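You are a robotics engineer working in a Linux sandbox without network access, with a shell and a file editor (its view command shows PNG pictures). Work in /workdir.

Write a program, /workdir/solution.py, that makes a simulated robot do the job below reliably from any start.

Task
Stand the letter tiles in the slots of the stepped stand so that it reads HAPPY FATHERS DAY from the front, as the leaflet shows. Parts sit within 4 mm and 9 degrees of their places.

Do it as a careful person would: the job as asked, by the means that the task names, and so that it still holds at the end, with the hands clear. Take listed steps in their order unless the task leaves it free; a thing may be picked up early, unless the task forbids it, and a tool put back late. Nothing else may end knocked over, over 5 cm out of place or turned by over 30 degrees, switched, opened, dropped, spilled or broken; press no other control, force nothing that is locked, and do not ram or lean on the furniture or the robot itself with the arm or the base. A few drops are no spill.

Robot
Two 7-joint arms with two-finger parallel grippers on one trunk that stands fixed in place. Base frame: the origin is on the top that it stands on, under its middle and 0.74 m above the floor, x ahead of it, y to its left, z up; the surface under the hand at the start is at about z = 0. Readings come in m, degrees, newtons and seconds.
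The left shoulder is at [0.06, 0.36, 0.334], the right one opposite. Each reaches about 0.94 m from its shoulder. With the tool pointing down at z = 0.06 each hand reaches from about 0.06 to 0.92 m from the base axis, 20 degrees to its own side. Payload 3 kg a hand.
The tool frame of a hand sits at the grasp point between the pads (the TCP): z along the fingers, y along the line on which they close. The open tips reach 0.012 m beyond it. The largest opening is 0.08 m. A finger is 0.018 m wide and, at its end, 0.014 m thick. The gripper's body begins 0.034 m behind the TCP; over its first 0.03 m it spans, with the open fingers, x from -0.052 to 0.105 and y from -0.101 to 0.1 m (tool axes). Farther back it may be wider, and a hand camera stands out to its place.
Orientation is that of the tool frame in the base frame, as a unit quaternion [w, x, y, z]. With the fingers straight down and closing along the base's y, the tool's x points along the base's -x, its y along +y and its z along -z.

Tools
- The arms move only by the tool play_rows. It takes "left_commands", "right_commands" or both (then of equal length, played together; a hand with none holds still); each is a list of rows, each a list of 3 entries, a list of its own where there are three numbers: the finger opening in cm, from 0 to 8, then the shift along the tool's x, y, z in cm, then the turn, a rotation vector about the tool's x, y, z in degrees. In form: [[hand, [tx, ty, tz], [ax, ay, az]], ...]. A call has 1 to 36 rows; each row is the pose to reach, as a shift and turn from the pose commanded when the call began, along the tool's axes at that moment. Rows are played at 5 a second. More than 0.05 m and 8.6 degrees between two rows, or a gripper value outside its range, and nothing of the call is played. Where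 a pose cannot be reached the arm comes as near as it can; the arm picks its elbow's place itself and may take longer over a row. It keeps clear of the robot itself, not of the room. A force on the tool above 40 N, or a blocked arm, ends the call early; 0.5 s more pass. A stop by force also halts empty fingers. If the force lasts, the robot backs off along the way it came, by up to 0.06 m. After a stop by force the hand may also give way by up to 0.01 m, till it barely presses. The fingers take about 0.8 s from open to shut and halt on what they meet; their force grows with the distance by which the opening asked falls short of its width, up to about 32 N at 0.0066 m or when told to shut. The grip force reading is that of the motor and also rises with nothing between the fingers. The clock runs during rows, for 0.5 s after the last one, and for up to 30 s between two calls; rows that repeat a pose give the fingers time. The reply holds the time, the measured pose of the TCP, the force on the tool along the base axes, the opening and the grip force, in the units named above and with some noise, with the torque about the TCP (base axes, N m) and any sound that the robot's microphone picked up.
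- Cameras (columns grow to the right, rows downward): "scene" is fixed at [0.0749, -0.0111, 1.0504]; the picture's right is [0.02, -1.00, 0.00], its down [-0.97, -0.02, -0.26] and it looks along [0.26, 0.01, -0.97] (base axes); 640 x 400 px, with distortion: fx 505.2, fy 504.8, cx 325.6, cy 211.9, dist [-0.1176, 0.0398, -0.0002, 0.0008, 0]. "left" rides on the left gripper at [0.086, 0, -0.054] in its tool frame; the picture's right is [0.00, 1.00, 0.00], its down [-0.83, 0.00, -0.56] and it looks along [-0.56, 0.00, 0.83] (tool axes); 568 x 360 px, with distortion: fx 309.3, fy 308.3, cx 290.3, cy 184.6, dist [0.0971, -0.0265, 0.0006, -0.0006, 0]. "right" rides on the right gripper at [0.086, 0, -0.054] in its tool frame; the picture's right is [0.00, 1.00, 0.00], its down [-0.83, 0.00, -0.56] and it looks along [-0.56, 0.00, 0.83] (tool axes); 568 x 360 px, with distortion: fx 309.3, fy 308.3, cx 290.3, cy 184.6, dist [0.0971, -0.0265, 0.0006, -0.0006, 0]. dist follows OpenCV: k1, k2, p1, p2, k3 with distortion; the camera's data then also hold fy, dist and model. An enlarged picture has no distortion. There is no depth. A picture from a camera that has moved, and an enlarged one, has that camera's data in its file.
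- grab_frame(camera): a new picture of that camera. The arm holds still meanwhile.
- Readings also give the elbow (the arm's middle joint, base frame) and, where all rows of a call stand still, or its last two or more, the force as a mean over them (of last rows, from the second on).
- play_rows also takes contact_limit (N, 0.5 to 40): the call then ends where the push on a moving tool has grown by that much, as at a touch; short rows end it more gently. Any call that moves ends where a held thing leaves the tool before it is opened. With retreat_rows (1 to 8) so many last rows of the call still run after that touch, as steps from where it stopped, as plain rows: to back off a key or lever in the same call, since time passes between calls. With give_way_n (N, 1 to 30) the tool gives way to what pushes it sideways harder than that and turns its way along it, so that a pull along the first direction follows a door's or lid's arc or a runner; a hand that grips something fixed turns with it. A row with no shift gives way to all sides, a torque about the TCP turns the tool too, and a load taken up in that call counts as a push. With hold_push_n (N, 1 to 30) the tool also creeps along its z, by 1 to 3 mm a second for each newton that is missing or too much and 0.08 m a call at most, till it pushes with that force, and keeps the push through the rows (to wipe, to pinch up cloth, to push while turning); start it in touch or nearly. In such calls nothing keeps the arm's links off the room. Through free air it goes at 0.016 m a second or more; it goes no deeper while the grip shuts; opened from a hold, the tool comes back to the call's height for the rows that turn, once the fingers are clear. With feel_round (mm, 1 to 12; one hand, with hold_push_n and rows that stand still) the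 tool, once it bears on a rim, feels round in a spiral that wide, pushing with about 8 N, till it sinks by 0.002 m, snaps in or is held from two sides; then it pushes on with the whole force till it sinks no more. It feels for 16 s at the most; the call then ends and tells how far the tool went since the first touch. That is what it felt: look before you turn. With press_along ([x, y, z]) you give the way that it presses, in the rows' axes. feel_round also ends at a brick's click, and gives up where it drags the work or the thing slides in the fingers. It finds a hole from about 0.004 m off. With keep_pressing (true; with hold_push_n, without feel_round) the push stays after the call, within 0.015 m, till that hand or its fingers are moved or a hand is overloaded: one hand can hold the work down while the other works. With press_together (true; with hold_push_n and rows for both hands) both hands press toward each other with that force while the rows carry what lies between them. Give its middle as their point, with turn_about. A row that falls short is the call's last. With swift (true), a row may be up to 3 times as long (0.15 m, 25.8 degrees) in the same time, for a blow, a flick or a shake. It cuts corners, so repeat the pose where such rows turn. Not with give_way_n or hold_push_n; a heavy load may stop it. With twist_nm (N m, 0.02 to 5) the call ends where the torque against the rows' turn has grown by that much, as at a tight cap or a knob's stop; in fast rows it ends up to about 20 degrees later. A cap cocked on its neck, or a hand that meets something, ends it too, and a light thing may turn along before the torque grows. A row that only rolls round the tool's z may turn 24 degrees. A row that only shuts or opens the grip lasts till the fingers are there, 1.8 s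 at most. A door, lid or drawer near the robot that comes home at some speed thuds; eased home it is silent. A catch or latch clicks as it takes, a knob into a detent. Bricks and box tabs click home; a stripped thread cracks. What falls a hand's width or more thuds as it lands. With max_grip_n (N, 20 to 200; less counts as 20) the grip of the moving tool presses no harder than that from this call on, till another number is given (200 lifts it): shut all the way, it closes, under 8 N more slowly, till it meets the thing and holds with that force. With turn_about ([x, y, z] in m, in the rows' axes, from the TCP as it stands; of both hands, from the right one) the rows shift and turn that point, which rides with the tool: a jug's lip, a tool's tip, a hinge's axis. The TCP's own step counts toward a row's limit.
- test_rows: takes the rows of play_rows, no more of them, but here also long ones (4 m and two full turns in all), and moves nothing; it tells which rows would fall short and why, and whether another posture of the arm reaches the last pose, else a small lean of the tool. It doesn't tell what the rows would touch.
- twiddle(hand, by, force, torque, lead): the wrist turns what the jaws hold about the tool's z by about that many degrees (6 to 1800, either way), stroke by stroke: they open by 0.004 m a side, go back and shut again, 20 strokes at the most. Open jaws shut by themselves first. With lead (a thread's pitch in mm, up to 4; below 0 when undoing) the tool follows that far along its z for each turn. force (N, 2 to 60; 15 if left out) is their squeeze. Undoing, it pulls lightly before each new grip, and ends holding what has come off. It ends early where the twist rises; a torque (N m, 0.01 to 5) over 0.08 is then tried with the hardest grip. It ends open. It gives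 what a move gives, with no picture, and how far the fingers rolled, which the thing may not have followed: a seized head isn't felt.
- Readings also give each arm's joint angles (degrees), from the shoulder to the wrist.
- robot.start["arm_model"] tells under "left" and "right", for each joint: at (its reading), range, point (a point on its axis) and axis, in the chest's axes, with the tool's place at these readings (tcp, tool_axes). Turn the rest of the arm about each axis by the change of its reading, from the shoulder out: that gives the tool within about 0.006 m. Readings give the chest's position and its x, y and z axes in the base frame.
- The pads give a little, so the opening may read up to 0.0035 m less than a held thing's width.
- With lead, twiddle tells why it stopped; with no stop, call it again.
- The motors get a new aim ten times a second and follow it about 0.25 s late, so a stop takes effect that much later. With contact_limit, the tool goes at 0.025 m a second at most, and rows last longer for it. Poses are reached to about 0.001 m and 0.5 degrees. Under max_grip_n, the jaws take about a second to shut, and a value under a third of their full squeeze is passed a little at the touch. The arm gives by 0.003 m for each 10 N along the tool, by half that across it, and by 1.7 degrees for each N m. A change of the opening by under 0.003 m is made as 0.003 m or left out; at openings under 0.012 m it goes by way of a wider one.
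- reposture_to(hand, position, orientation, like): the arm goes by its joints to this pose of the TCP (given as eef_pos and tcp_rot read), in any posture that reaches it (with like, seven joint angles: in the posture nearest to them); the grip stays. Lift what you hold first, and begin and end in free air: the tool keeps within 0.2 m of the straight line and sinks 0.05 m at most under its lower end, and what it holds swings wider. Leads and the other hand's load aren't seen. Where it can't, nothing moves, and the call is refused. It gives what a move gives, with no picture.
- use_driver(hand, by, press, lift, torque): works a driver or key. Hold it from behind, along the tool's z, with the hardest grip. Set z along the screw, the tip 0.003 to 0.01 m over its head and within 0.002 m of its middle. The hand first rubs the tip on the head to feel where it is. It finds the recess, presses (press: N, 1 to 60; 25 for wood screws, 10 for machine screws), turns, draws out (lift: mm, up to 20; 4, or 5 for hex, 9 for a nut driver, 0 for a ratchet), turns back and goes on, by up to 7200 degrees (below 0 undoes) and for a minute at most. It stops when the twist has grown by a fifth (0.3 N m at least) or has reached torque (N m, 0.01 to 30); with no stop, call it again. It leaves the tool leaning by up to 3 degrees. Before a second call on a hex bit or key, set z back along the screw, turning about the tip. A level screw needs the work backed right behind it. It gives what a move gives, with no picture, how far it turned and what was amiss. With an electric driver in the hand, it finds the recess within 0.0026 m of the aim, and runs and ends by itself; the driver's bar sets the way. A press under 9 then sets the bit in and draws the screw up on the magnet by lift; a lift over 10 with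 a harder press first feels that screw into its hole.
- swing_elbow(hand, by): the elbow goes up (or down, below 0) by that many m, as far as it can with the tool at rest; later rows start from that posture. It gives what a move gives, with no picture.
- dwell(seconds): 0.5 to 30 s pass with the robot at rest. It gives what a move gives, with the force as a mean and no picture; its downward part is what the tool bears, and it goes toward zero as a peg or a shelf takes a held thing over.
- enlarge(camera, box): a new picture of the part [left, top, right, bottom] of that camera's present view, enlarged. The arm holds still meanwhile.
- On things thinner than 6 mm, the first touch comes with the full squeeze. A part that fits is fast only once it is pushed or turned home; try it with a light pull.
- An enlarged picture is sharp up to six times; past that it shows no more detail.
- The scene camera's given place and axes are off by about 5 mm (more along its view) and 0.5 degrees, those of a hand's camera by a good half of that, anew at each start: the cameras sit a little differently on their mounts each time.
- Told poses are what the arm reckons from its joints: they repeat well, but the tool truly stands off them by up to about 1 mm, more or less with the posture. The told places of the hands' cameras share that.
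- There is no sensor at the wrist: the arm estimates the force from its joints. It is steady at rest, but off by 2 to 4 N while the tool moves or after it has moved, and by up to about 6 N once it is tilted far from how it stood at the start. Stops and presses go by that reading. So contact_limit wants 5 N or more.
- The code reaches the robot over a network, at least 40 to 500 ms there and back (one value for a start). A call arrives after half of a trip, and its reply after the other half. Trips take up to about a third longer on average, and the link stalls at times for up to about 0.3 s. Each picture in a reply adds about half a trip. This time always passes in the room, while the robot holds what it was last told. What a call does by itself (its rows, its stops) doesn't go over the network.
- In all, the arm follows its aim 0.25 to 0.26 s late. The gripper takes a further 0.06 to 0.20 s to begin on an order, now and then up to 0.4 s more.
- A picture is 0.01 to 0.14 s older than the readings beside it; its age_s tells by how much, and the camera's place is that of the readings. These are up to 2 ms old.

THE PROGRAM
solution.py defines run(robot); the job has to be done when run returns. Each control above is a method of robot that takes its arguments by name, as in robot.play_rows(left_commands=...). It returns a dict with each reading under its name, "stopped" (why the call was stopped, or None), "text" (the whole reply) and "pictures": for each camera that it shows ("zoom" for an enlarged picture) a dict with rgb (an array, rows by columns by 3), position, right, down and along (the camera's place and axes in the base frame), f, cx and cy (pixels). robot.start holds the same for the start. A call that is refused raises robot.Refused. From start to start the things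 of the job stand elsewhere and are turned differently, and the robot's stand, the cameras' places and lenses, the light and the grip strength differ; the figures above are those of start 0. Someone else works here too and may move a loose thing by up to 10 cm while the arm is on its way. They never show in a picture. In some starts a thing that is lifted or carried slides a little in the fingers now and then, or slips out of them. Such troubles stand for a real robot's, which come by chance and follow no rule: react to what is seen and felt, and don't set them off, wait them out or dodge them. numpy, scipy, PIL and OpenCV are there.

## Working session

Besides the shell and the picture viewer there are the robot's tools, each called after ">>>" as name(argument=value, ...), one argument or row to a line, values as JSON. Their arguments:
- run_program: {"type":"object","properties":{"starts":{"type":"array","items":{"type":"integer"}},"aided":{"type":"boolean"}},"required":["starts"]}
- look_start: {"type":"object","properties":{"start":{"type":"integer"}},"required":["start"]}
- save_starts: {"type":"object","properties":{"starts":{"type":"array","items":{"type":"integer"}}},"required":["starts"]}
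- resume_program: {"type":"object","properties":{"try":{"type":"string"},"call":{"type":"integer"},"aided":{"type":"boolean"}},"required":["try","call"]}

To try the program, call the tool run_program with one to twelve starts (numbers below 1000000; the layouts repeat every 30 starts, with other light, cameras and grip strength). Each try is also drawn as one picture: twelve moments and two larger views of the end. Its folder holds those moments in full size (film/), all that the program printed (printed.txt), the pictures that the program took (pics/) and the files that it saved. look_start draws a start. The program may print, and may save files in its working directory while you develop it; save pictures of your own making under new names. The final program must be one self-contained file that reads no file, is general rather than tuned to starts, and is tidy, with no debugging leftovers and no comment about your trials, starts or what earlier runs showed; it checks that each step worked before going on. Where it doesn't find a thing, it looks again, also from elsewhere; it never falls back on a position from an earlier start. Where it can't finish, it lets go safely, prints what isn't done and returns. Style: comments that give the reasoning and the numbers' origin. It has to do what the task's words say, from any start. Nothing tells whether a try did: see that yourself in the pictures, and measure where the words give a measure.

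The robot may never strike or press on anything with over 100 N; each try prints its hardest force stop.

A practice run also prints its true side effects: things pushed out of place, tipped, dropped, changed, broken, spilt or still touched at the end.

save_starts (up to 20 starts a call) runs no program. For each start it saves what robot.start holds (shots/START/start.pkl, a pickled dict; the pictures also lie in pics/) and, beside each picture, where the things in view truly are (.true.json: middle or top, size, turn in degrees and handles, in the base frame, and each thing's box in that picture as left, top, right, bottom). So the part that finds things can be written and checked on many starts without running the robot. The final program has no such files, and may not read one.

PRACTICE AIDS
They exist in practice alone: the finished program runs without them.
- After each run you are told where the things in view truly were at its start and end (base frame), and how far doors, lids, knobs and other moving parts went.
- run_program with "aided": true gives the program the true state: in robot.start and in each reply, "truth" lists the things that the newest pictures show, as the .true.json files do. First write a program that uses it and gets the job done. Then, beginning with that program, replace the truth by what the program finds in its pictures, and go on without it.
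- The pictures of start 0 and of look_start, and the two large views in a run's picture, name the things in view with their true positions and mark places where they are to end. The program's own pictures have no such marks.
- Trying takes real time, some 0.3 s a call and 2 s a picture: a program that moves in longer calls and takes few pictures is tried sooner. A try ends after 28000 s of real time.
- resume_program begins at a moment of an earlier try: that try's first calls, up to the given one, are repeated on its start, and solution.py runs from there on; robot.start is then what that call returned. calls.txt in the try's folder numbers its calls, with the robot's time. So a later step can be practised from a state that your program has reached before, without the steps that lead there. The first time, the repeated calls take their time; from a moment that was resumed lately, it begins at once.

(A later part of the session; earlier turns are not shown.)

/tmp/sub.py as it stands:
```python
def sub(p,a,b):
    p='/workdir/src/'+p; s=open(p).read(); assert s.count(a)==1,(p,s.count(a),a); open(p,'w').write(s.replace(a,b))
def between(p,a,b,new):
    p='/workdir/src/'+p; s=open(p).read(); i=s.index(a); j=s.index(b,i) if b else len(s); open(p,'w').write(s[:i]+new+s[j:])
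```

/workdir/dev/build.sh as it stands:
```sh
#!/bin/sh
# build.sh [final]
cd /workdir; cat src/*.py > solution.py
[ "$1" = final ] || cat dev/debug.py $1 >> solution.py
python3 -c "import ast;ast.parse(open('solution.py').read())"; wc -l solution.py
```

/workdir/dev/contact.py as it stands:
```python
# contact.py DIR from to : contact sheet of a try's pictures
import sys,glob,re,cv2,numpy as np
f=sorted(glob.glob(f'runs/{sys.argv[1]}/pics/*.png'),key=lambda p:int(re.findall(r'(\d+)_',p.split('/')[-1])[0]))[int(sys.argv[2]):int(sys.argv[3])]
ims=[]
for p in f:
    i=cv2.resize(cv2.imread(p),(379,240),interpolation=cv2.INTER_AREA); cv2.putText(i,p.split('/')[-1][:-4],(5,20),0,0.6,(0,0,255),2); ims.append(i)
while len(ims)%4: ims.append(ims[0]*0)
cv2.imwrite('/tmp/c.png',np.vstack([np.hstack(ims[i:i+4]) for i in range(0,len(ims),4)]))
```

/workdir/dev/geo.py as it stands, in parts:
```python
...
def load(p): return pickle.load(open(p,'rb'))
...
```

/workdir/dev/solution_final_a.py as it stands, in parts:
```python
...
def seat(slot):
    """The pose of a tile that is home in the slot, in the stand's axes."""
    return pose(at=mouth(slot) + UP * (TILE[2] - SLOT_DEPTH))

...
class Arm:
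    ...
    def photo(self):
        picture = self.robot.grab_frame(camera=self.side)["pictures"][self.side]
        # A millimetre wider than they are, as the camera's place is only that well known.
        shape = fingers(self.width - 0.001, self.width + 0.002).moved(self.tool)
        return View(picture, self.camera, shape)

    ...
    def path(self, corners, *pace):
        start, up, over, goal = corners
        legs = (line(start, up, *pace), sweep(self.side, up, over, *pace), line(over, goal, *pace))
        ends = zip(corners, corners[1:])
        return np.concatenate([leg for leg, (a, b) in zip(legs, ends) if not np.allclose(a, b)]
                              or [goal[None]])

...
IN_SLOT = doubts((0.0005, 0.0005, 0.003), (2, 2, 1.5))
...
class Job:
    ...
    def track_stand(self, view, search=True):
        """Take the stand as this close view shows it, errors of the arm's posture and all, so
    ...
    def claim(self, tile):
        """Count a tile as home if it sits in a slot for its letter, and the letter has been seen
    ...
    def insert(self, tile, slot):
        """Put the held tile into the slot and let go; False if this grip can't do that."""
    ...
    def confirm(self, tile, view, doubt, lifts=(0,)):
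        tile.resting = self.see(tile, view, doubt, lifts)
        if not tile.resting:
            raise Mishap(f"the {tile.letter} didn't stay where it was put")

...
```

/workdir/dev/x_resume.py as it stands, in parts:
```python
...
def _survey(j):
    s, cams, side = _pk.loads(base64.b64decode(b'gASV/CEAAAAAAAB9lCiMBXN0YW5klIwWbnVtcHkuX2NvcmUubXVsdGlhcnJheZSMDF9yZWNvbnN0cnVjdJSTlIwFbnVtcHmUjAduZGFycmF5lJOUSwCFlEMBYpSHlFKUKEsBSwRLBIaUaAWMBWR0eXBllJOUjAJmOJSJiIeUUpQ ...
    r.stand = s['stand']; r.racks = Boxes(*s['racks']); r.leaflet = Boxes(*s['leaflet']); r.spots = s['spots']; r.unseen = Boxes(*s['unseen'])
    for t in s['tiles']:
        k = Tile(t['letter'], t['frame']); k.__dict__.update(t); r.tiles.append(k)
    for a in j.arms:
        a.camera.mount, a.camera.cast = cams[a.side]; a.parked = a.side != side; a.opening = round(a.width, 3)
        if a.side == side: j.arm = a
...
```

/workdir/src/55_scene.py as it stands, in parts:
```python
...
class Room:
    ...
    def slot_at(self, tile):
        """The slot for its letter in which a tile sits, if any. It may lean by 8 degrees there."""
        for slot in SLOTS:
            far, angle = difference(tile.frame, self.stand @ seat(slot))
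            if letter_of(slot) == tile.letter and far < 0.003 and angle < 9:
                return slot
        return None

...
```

```bash
cd /workdir && grep -n -B14 -A8 "tile v114 " runs/024_start137/log.txt | cut -c1-190; grep -B22 INSPECT runs/024_start137/log.txt | cut -c1-150; python - <<'E'
import pickle,glob
for n in range(112,200):
    try: d=pickle.load(open('/workdir/runs/024_start137/v%03d.pkl'%n,'rb'))
    except Exception as e: break
    print(n,[(t['centre'],t['tilt']) for t in d['truth'] or [] if 'tile' in t['name'] and t['tilt']])
E
```

```text
293-  1430   stand v109 0.93 [ 0.4 -0.  -0.6] [-0.  0. -0.]
294-  1430   tile v109 1.00 [-0.  -0.4  0.1] [ 0.  -0.1 -0.1]
295-  1433   release [ 0.2 -0.   1.6] [ 0.2  0.  -0. ]
296-  1436   stand v110 0.95 [-0.3 -0.3 -0.8] [-0.1  0.1  0.1]
297-  1436   tile v110 1.00 [-0.   0.1  0.5] [-0.2  0.1 -0.3]
298-  1436   claim A (1, 1) True
299-  1446 CHOOSE (1, 3) H [335. 230.  27.] z[ 0.  0. 10.] y[10. -0.  0.] read right x lean 0 front g308 slot
300-  1451   tile v111 0.86 [ 0.1 -0.3  0. ] [0.  0.  0.5]
301-  1468   tile v112 0.91 [-0.5  0.8 -0.2] [ 0.4  0.1 -0.2]
302-  1468   stand v112 0.97 [ 0.3  0.1 -0.6] [ 0.   0.1 -0. ]
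303-  1476   stand v113 0.96 [ 0.2 -0.4  0.1] [-0.1  0.  -0. ]
304-  1476   tile v113 0.93 [-0.1 -0.   0.2] [-0.1  0.2 -0. ]
305-  1478   release [ 0.1 -0.   7.6] [-0.   0.3 -0.1]
306-  1481   stand v114 0.97 [-0.   0.3 -0.6] [-0.1  0.1  0.1]
307:  1481   tile v114 0.93 [-2.2  0.1  1.5] [-1.7 -7.8  0.3]
308-  1481   claim H (1, 3) True
309-  1481 CHOOSE (1, 5) R [335. 291.  27.] z[ 0.  0. 10.] y[10.  0.  0.] read right y lean 10 blind g755 slot
310-  1488   tile v115 1.00 [0.2 0.  0. ] [ 0.   0.  -1.1]
311-  1505   tile v116 1.00 [-1.2  0.  -0.2] [-0.4 -0.4  0.2]
312-  1505   stand v116 0.99 [-0.6 -0.8 -0.4] [-0.2  0.  -0. ]
313-  1513   stand v117 0.94 [ 0.4  0.1 -0.2] [-0.1  0.1  0. ]
314-  1513   tile v117 0.90 [ 0.  -0.1  0.3] [-0.   0.   0.1]
315-  1516   release [ 0.  -0.   0.3] [0.  0.1 0. ]
   746 CHOOSE (1, 6) S [160.  80.  22.] z[  0.   0. -10.] y[5. 9. 0.] read left y lean 45 blind g661 [ 480. -160.   16.] z[5. 9. 0.] y[-9.  5.  0.]
   761   tile v65 1.00 [-0.5 -0.6  0. ] [0.  0.  0.1]
   788   tile v66 0.96 [ 1.1  0.3 -0.9] [-0.2 -0.2 -0. ]
   792   release [ 0.2 -0.4 -0.2] [-0.1  0.2 -0.2]
   795   tile v67 1.00 [ 0.  -0.4 -0.1] [-0.2  0.   0. ]
   795   claim S None True
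   820 CHOOSE (1, 6) S [ 480. -161.   16.] z[5. 9. 0.] y[-9.  5.  0.] read right z lean 0 front g881 [ 520. -300.   16.] z[ 5. -9.  0.] y[9. 5. 0.]
   831   tile v68 1.00 [ 0.  -0.4  0.1] [ 0.3  0.  -0. ]
   857   tile v69 1.00 [ 0.4 -0.4  0.2] [ 0.1  0.1 -0.9]
   861   release [ 0.4 -0.4  0.5] [-0.1 -0.3  0. ]
   864   tile v70 0.89 [ 0.  -0.6  0. ] [-0.  0.  0.]
   864   claim S None True
   872   stand v71 1.00 [ 0.3  0.3 -0.1] [ 0.  -0.1  0. ]
   872   tile v71 0.97 [-0.   0.1  0.4] [ 0.3 -0.5  0.1]
   872   tile v71 1.00 [ 0.2 -0.  -0.2] [ 0.2  0.3 -0.3]
   872   tile v71 0.97 [0.3 0.  0. ] [0.5 0.1 0.2]
   872   tile v71 0.97 [ 0.2  0.  -0.4] [-0.5  0.1  0.4]
   872   tile v71 0.95 [-0.2 -0.1 -0.6] [-0.9 -0.1 -1.1]
   885   stand v72 0.98 [-0.8 -0.3 -0. ] [-0.   0.1 -0. ]
   885   tile v72 1.00 [ 0.2 -0.  -0.3] [-0.4 -0.1 -0.9]
   885   tile v72 0.97 [-0.  -0.  -0.6] [-0.9  0.2 -0.1]
   885   tile v72 0.95 [-0.1  0.1 -0.1] [0.2 0.2 0. ]
   885 INSPECT True
--
  1215   tile v92 0.75 [ 0.2 -0.2  0.5] [ 0.  -0.2  0. ]
  1219   release [ 0.2  0.2 -0. ] [ 0.2 -0.3  0. ]
  1222   tile v93 1.00 [0.  0.4 0. ] [0.2 0.  0. ]
  1222   claim S None True
  1222 CHOOSE (1, 6) S [160.  80.  16.] z[-5. -9.  0.] y[-9.  5.  0.] read right z lean 10 front g949 [ 560. -360.   16.] z[ -0. -10.   0.] y[-10.   0
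  1245   tile v94 1.00 [ 0.   0.4 -0.3] [-0.  0. -0.]
  1271   tile v95 0.95 [-0.2  0.2  0.5] [-0.   0.1  1.1]
  1275   STOP changed by as much as was asked; the com None
  1275   play ended [-0.3 -0.3 -0. ] [-0.2  0.2  0.1] [2.2, -0.7, -0.2] [4.2, 29.0, -3.8, 127.4, 3.2, 34.8, -182.2]
  1275   release [-0.4  0.2 -0.3] [-0.   0.2  0.2]
  1277   tile v96 1.00 [ 0.   0.4 -0.3] [-0.6  0.  -0. ]
  1277   claim S None True
  1280   stand v97 1.00 [ 0.2  0.5 -0.4] [-0. -0. -0.]
  1280   tile v97 0.95 [-0.1  0.2  0.5] [ 0.3 -0.6 -0.3]
  1280   tile v97 1.00 [ 0.1 -0.  -0.1] [ 0.   0.2 -0.4]
  1280   tile v97 0.98 [ 0.1  0.  -0.2] [-0.5  0.3  0.1]
  1280   tile v97 0.95 [ 0.2  0.  -0.6] [-1.1 -0.4 -0.1]
  1280   tile v97 0.97 [-0.2 -0.  -0.5] [-0.9 -0.2 -0.9]
  1284   stand v98 0.99 [-0.2 -0.2 -0.4] [-0.   0.1  0.1]
  1284   tile v98 1.00 [ 0.5 -0.1 -0.3] [-0.   0.  -0.1]
  1284   tile v98 0.95 [ 0.  -0.  -0.5] [-0.7 -0.   0. ]
  1284   tile v98 0.95 [-0.3  0.1  0.3] [ 0.1 -0.1 -0. ]
  1284 INSPECT True
--
  1805 FOUND D [ 505. -173.    4.] z[ 6. -8.  0.] y[  0.  -0. -10.] True err [-0. -0.  0.] tilt 90/90
  1805   claim D None True
  1805 CHOOSE (2, 0) D [ 505. -173.    4.] z[ 6. -8.  0.] y[  0.  -0. -10.] read right z lean 0 front g970 [ 520. -300.    4.] z[ 5. -9.  0.] y[  0.  
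  1828   tile v139 0.98 [ 0.1  0.  -0.2] [-0.  -0.3  0. ]
  1851   tile v140 1.00 [-0.3  0.8  0.3] [-0.   0.  -0.2]
  1855   release [-0.1  0.2  0.4] [-0.1 -0.1 -0.2]
  1857   tile v141 1.00 [ 0.8  0.  -0.1] [ 0.  -0.3  0. ]
  1857   claim D None True
  1862   stand v142 0.99 [ 0.2  0.2 -0.4] [0.  0.1 0.1]
  1862   tile v142 1.00 [-0.   0.2  0.6] [ 0.5 -1.  -0.5]
  1862   tile v142 1.00 [ 0.2 -0.  -0.1] [ 0.2  0.  -0.1]
  1862   tile v142 0.93 [0.1 0.1 0.1] [-0.1  0.1  0.3]
  1862   tile v142 1.00 [-0.1  0.1  0.2] [-0.4  0.   0.2]
  1862   tile v142 0.97 [ 0.1  0.  -0.2] [-0.8  0.   0.1]
  1862   tile v142 0.97 [-0.2  0.  -0.3] [-0.5 -0.2 -0.5]
  1862   tile v142 1.00 [-0.4  0.2  0.9] [ 0.8  0.3 -0.1]
  1865   stand v143 0.96 [-0.3 -0.  -0.6] [ 0.   0.1 -0. ]
  1865   tile v143 1.00 [0.6 0.  0.3] [ 1.2 -0.3 -0.5]
  1865   tile v143 0.97 [-0.1  0.  -0. ] [-0.6  0.3 -0.2]
  1865   tile v143 0.97 [0.3 0.1 0.4] [ 0.9 -1.6 -1.3]
  1865   tile v143 0.93 [ 0.   0.  -0.2] [-0.2  0.3  0.3]
  1865   tile v143 1.00 [0.5 0.1 0.6] [-0.  -0.5 -0.3]
  1865 INSPECT True
--
  2232   tile v167 0.96 [ 0.  -0.   0.3] [-0.1 -0.  -0. ]
  2234   release [0.4 0.1 8.1] [-0.3  0.2 -0.1]
  2236   stand v168 0.93 [ 0.7  0.4 -0.2] [0.1 0.1 0. ]
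  2236   tile v168 1.00 [-0.5 -0.2 -0.1] [-1.2 -0.2 -0.2]
  2236   claim A (2, 1) True
  2252   stand v169 1.00 [ 0.1 -0.5 -0.5] [-0. -0. -0.]
  2252   tile v169 1.00 [-0.2  0.2  0.5] [ 0.3 -0.   0.2]
  2252   tile v169 0.80 [ 0.2 -0.  -0. ] [-0.1  0.2  0. ]
  2252   tile v169 0.97 [0.1 0.1 0.1] [-0.3  0.6  0.3]
  2252   tile v169 0.97 [-0.1  0.2  0.3] [-0.1 -0.   0. ]
  2252   tile v169 0.92 [ 0.3  0.1 -0.3] [-0.4 -0.1  0.3]
  2252   tile v169 1.00 [ 0.2 -0.   0.2] [-1.2  0.5  0. ]
  2252   tile v169 1.00 [-0.2  0.1  0.2] [ 0.4 -0.2 -0.1]
  2252   tile v169 1.00 [-0.2  0.1  0.7] [0.5 0.3 0.2]
  2252   tile v169 0.92 [-0.3  0.2 -0.7] [-0.7  0.6 -0.1]
  2256   stand v170 0.95 [-0.2  0.3 -0.5] [0.  0.  0.1]
  2256   tile v170 1.00 [ 0.6 -0.   0.2] [ 0.5 -0.3 -0.4]
  2256   tile v170 0.97 [0.6 0.  0. ] [-0.9 -0.2 -0.2]
  2256   tile v170 1.00 [-0.1  0.1  0.4] [ 0.3 -0.3 -0.4]
  2256   tile v170 1.00 [-0.3  0.1  0.1] [ 0.7 -0.1 -0.1]
  2256   tile v170 0.97 [-0.  -0.  -0.2] [-0.4  0.3  0.3]
  2256   tile v170 0.92 [0.2 0.2 0.6] [ 0.3 -0.   0.1]
  2256 INSPECT True
112 []
113 []
114 [([0.37, -0.051, 0.063], 8)]
115 [([0.37, -0.051, 0.063], 8)]
116 [([0.37, -0.051, 0.063], 8), ([0.399, 0.025, 0.147], 1)]
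117 [([0.37, -0.051, 0.063], 8), ([0.398, 0.026, 0.076], 1)]
118 []
119 []
120 [([0.459, 0.143, 0.011], 110)]
121 [([0.459, 0.143, 0.011], 110)]
122 [([0.459, 0.143, 0.011], 110)]
123 [([0.459, 0.143, 0.011], 110)]
124 [([0.459, 0.143, 0.011], 110)]
125 [([0.459, 0.143, 0.011], 110)]
126 [([0.459, 0.143, 0.011], 110)]
127 [([0.56, -0.36, 0.034], 91)]
128 [([0.56, -0.359, 0.004], 90)]
129 [([0.56, -0.359, 0.004], 90)]
130 []
131 []
132 []
133 [([0.505, -0.173, 0.004], 90)]
134 [([0.505, -0.173, 0.004], 90)]
135 [([0.505, -0.173, 0.004], 90)]
136 [([0.505, -0.173, 0.004], 90)]
137 [([0.505, -0.173, 0.004], 90)]
138 [([0.505, -0.173, 0.004], 90)]
139 [([0.505, -0.173, 0.004], 90)]
140 [([0.521, -0.3, 0.034], 90)]
141 [([0.52, -0.3, 0.004], 90)]
142 [([0.52, -0.3, 0.004], 90)]
143 [([0.52, -0.3, 0.004], 90)]
144 [([0.52, -0.3, 0.004], 90)]
145 []
146 []
147 []
148 []
149 []
150 []
151 []
152 []
153 []
154 []
155 []
156 []
157 []
158 []
159 [([0.4, -0.101, 0.048], 1)]
160 []
161 []
162 []
163 [([0.427, -0.026, 0.048], 1)]
164 []
165 []
166 []
167 [([0.414, -0.064, 0.048], 1)]
168 []
169 []
170 []
```

```bash
cd /workdir && python - <<'E'
import sys; sys.path.insert(0,'/tmp')
from sub import *
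sub('55_scene.py','''        """The slot for its letter in which a tile sits, if any. It may lean by 8 degrees there."""''',
'''        """The slot for its letter in which a tile sits, if any. One view may put a level tile
        5 degrees off; one that is wedged across the slot's play leans by 8, and isn't home."""''')
sub('55_scene.py','far < 0.003 and angle < 9:','far < 0.003 and angle < 6:')
E
cat dev/mk_resume.py; grep -n -E "grab_frame" runs/024_start137/calls.txt | awk '$2>1470 && $2<1490'
```

```text
"""mk_resume.py RUN VIEWNO : dev/x_resume.py that starts from the room as it was known at that view"""
import sys,pickle,base64,glob
F='/workdir/runs/'+sys.argv[1]; n=int(sys.argv[2]); d=pickle.load(open(f'{F}/v{n:03d}.pkl','rb')); cams={}
for k in range(n,0,-1):
    e=pickle.load(open(f'{F}/v{k:03d}.pkl','rb')); cams.setdefault(e['side'],(e['mount'],e['cast']))
    if len(cams)==2: break
open('/workdir/dev/x_resume.py','w').write('''
import base64
def _survey(j):
    s, cams, side = _pk.loads(base64.b64decode(%r)); r = j.room
    r.stand = s['stand']; r.racks = Boxes(*s['racks']); r.leaflet = Boxes(*s['leaflet']); r.spots = s['spots']; r.unseen = Boxes(*s['unseen'])
    for t in s['tiles']:
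        k = Tile(t['letter'], t['frame']); k.__dict__.update(t); r.tiles.append(k)
    for a in j.arms:
        a.camera.mount, a.camera.cast = cams[a.side]; a.parked = a.side != side; a.opening = round(a.width, 3)
        if a.side == side: j.arm = a
Job.survey = _survey
''' % base64.b64encode(pickle.dumps((d['room'],cams,d['side']))))
737:737 1476.3 s grab_frame
741:741 1481.0 s grab_frame
747:747 1487.5 s grab_frame
```

```bash
cd /workdir && python dev/mk_resume.py 024_start137 114 && cat >> dev/x_resume.py <<'E'
def _survey2(j):
    _survey(j)
    t = [t for t in j.room.tiles if t.handled and not t.slot and t.letter == 'H'][0]
    v = j.arm.photo(); j.track_stand(v, search=False); t.frame = j.room.stand @ seat((1, 3))
    j.confirm(t, v, IN_SLOT, (0, 0.005)); j.claim(t)
Job.survey = _survey2
E
sh dev/build.sh dev/x_resume.py
```

```text
2007 solution.py
```

>>> resume_program(
  try="024_start137",
  call=741,
  aided=true,
)

```text
start 137: the program ran to its end; ended at 1761 s after 151 calls; force stops 0; side effects: none; picture: runs/031_start137/film.png
truly, at the start (base frame, m): letter stand middle [0.363, -0.046, 0.039], turned 70.0 degrees; letter tile middle [0.25, 0.168, 0.027], turned -90.0 degrees; letter tile middle [0.335, -0.351, 0.027], turned -90.0 degrees; letter tile middle [0.42, 0.261, 0.027], turned -90.0 degrees; letter tile middle [0.25, -0.32, 0.027], turned -90.0 degrees; letter tile middle [0.25, 0.23, 0.027], turned -90.0 degrees; letter tile middle [0.25, -0.258, 0.027], turned -90.0 degrees; letter tile middle [0.335, 0.168, 0.027], turned -90.0 degrees; letter tile middle [0.335, -0.289, 0.027], turned -90.0 degrees; letter tile middle [0.335, 0.23, 0.027], turned -90.0 degrees; letter tile middle [0.42, -0.289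, 0.027], turned -90.0 degrees; letter tile middle [0.335, 0.292, 0.027], turned -90.0 degrees; letter tile middle [0.25, -0.382, 0.027], turned -90.0 degrees; letter tile middle [0.42, 0.199, 0.027], turned -90.0 degrees; letter tile middle [0.25, 0.292, 0.027], turned -90.0 degrees; letter tile middle [0.42, -0.351, 0.027], turned -90.0 degrees
truly, at the end (base frame, m): letter stand middle [0.363, -0.046, 0.039], turned 70.0 degrees; letter tile middle [0.3, -0.107, 0.089], turned 70.0 degrees; letter tile middle [0.414, -0.064, 0.033], turned 70.0 degrees; letter tile middle [0.342, 0.005, 0.089], turned 70.0 degrees; letter tile middle [0.328, -0.032, 0.089], turned 69.0 degrees; letter tile middle [0.427, -0.027, 0.033], turned 70.0 degrees; letter tile middle [0.329, -0.161, 0.061], turned 70.0 degrees; letter tile middle [0.342, -0.123, 0.061], turned 69.0 degrees; letter tile middle [0.356, -0.086, 0.061], turned 70.0 degrees; letter tile middle [0.371, -0.049, 0.061], turned 70.0 degrees; letter tile middle [0.384, -0.011, 0.061], turned 70.0 degrees; letter tile middle [0.398, 0.026, 0.061], turned 70.0 degrees; letter tile middle [0.412, 0.064, 0.061], turned 69.0 degrees; letter tile middle [0.4, -0.102, 0.033], turned 69.0 degrees; letter tile middle [0.314, -0.07, 0.089], turned 69.0 degrees; letter tile middle [0.356, 0.043, 0.089], turned 70.0 degrees
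The stand reads HAPPY FATHERS DAY
clock 1761 cpu 22 pics 23
```

```bash
cd /workdir && head -24 runs/031_start137/log.txt | cut -c1-170; grep -h "release" runs/02[2-9]_*/log.txt | python -c "
import sys,re,numpy as np
v=np.array([np.array(re.findall(r'\[(.*?)\]',l)[0].split(),float) for l in sys.stdin])
print(len(v), np.histogram(v[:,2],[-2,2,4,6,7,8,9,12]))"; python dev/contact.py 030_start200 24 40; cp /tmp/c.png /tmp/c200.png; python dev/contact.py 030_start201 24 40; cp /tmp/c.png /tmp/c201.png
```

```text
     0   stand v1 0.96 [-0.1  0.2 -0.7] [-0.   0.1  0. ]
     0   tile v1 0.88 [-2.2 -0.   1.4] [-1.9 -7.7  0.4]
     0   claim H None True
  1505 CHOOSE (1, 3) H [370. -51.  62.] z[-1. -1. 10.] y[-9.  3. -0.] read left y lean 8 blind g749 slot
  1509   tile v2 0.95 [-0.8  0.3  0.6] [ 1.4  0.4 -0.8]
  1520   tile v3 1.00 [ 0.6 -0.1  0.5] [-0.4 -1.6 -0.1]
  1520   stand v3 0.99 [-0.4  0.1 -0.6] [-0.1  0.1 -0. ]
  1528   stand v4 0.98 [ 0.1  0.1 -0.3] [0.  0.1 0. ]
  1528   tile v4 0.95 [-0.   0.2 -0. ] [-0.1 -0.1  0. ]
  1531   release [-0.  -0.2  0.2] [ 0.1 -0.1 -0.1]
  1534   stand v5 0.94 [-0.1 -0.1 -0.5] [-0.1  0.1  0. ]
  1534   tile v5 0.97 [-0.  -0.2  0.6] [ 0.1 -0.1  0.3]
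  1534   claim H (1, 3) True
  1543 CHOOSE (1, 5) R [335. 291.  27.] z[ 0.  0. 10.] y[10.  0.  0.] read right y lean 10 blind g755 slot
  1550   tile v6 0.93 [-0.2 -0.1  0. ] [ 0.   0.  -0.9]
  1566   tile v7 0.94 [-0.1  0.2  0.3] [-0.2 -0.4  0.2]
  1566   stand v7 0.97 [ 0.  -0.4 -0.4] [-0.2  0.  -0. ]
  1575   stand v8 0.94 [ 0.2 -0.3  0. ] [-0.1  0.2  0. ]
  1575   tile v8 1.00 [ 0.  -0.5  0.1] [-0.1  0.   0.1]
  1577   release [0.7 0.3 0.6] [-0.1  0.   0. ]
  1580   stand v9 0.93 [-0.3 -0.1 -0.4] [-0.2  0.1 -0.1]
  1580   tile v9 1.00 [0.  0.1 0.4] [-0.2  0.4 -0.2]
  1580   claim R (1, 5) True
  1591 CHOOSE (2, 0) D [420. 198.  27.] z[ 0.  0. 10.] y[10. -0.  0.] read right x lean 10 front g313 slot
561 (array([486,  27,   1,   8,  21,  16,   0]), array([-2,  2,  4,  6,  7,  8,  9, 12]))
```

View /tmp/c200.png

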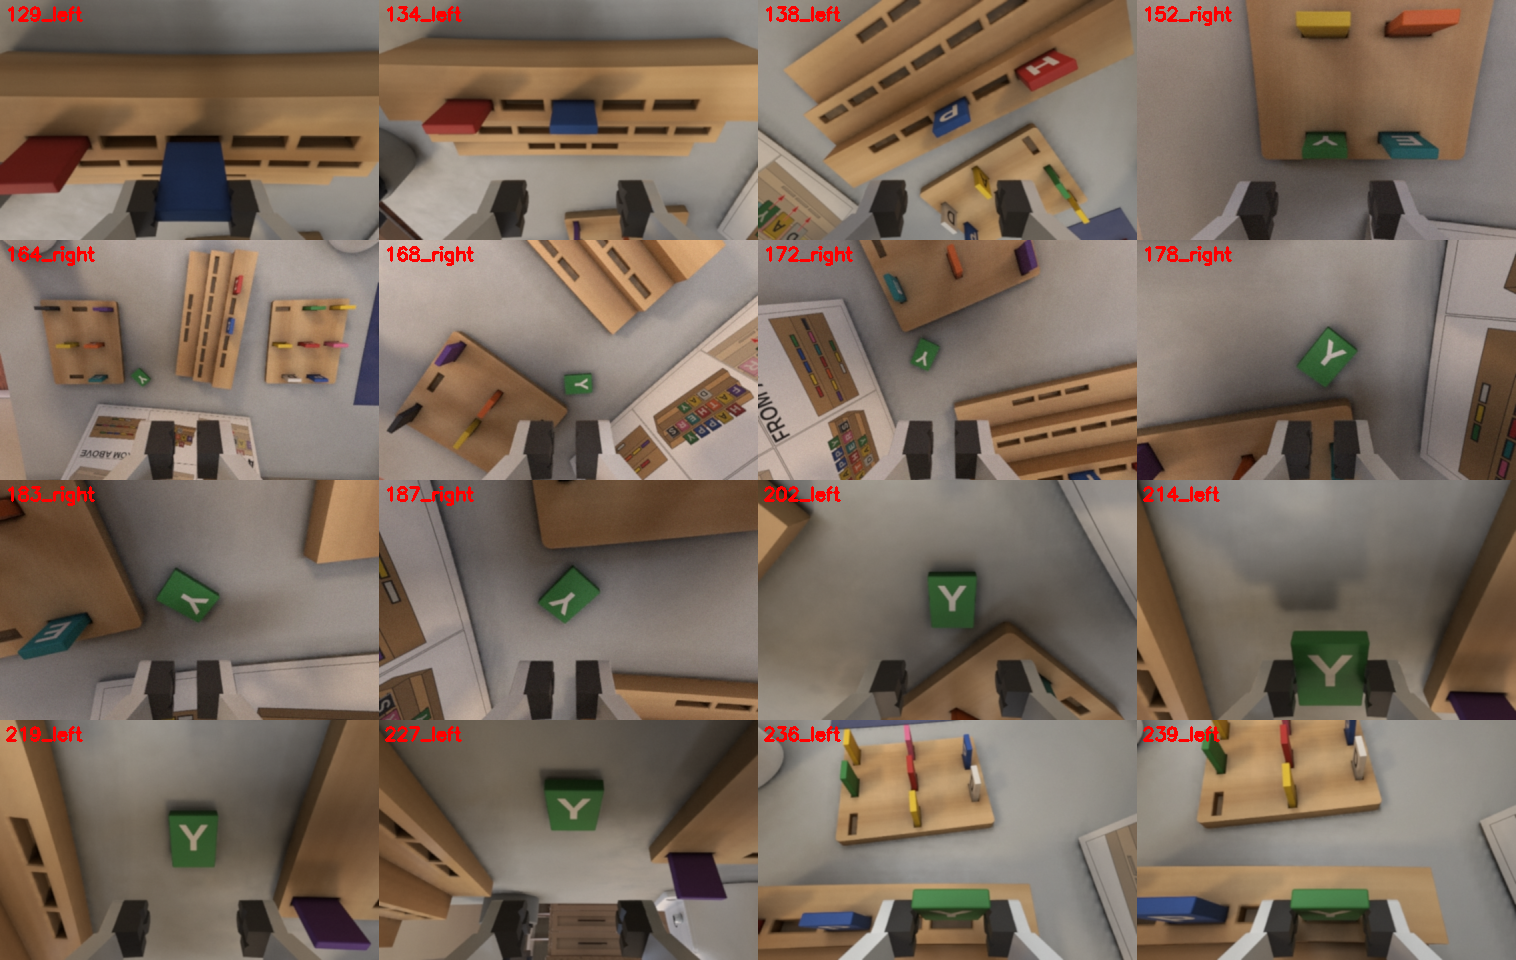

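View /tmp/c201.png

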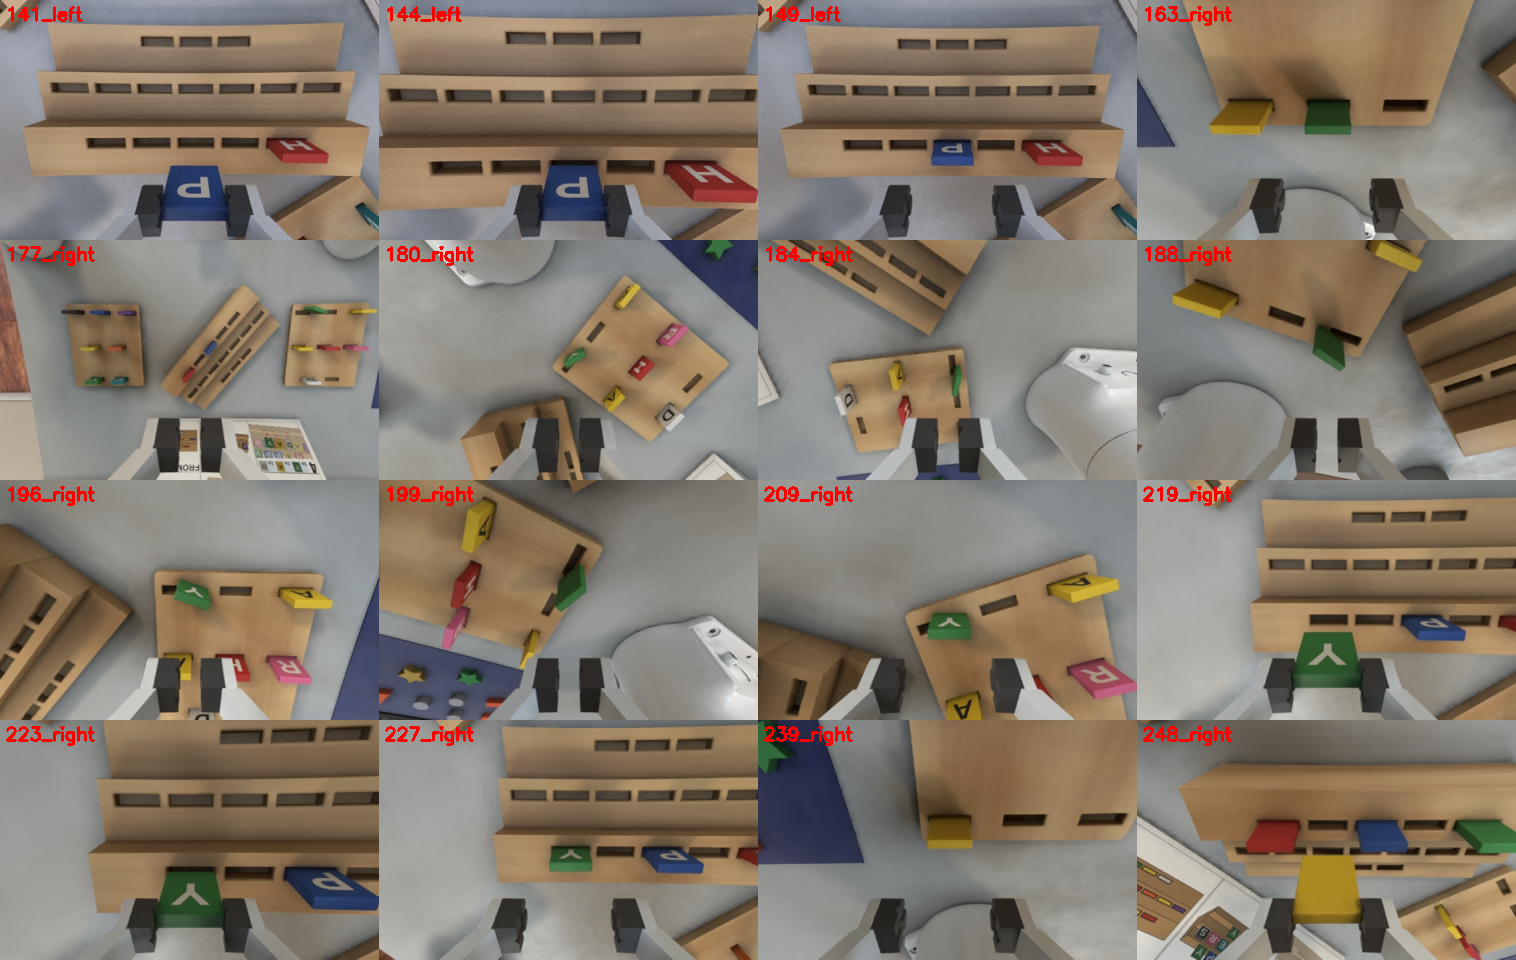

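```bash
cd /workdir && awk 'length>100' src/*.py; sh dev/build.sh final && cp solution.py dev/solution_final_b.py && tail -16 solution.py
```

```text
1915 solution.py
                arm.park(self.room.obstacles())


def run(robot):
    job = Job(robot)
    for step in (job.work, job.stand_back):
        try:
            step()
        except Exception as trouble:
            print("Stopped:", trouble)
    missing = [f"{letter_of(slot)} of {WORDS[slot[0]]}" for slot in SLOTS
               if slot not in job.room.filled()]
    if missing:
        print("Not in place:", ", ".join(missing))
    else:
        print("The stand reads", *WORDS)
```

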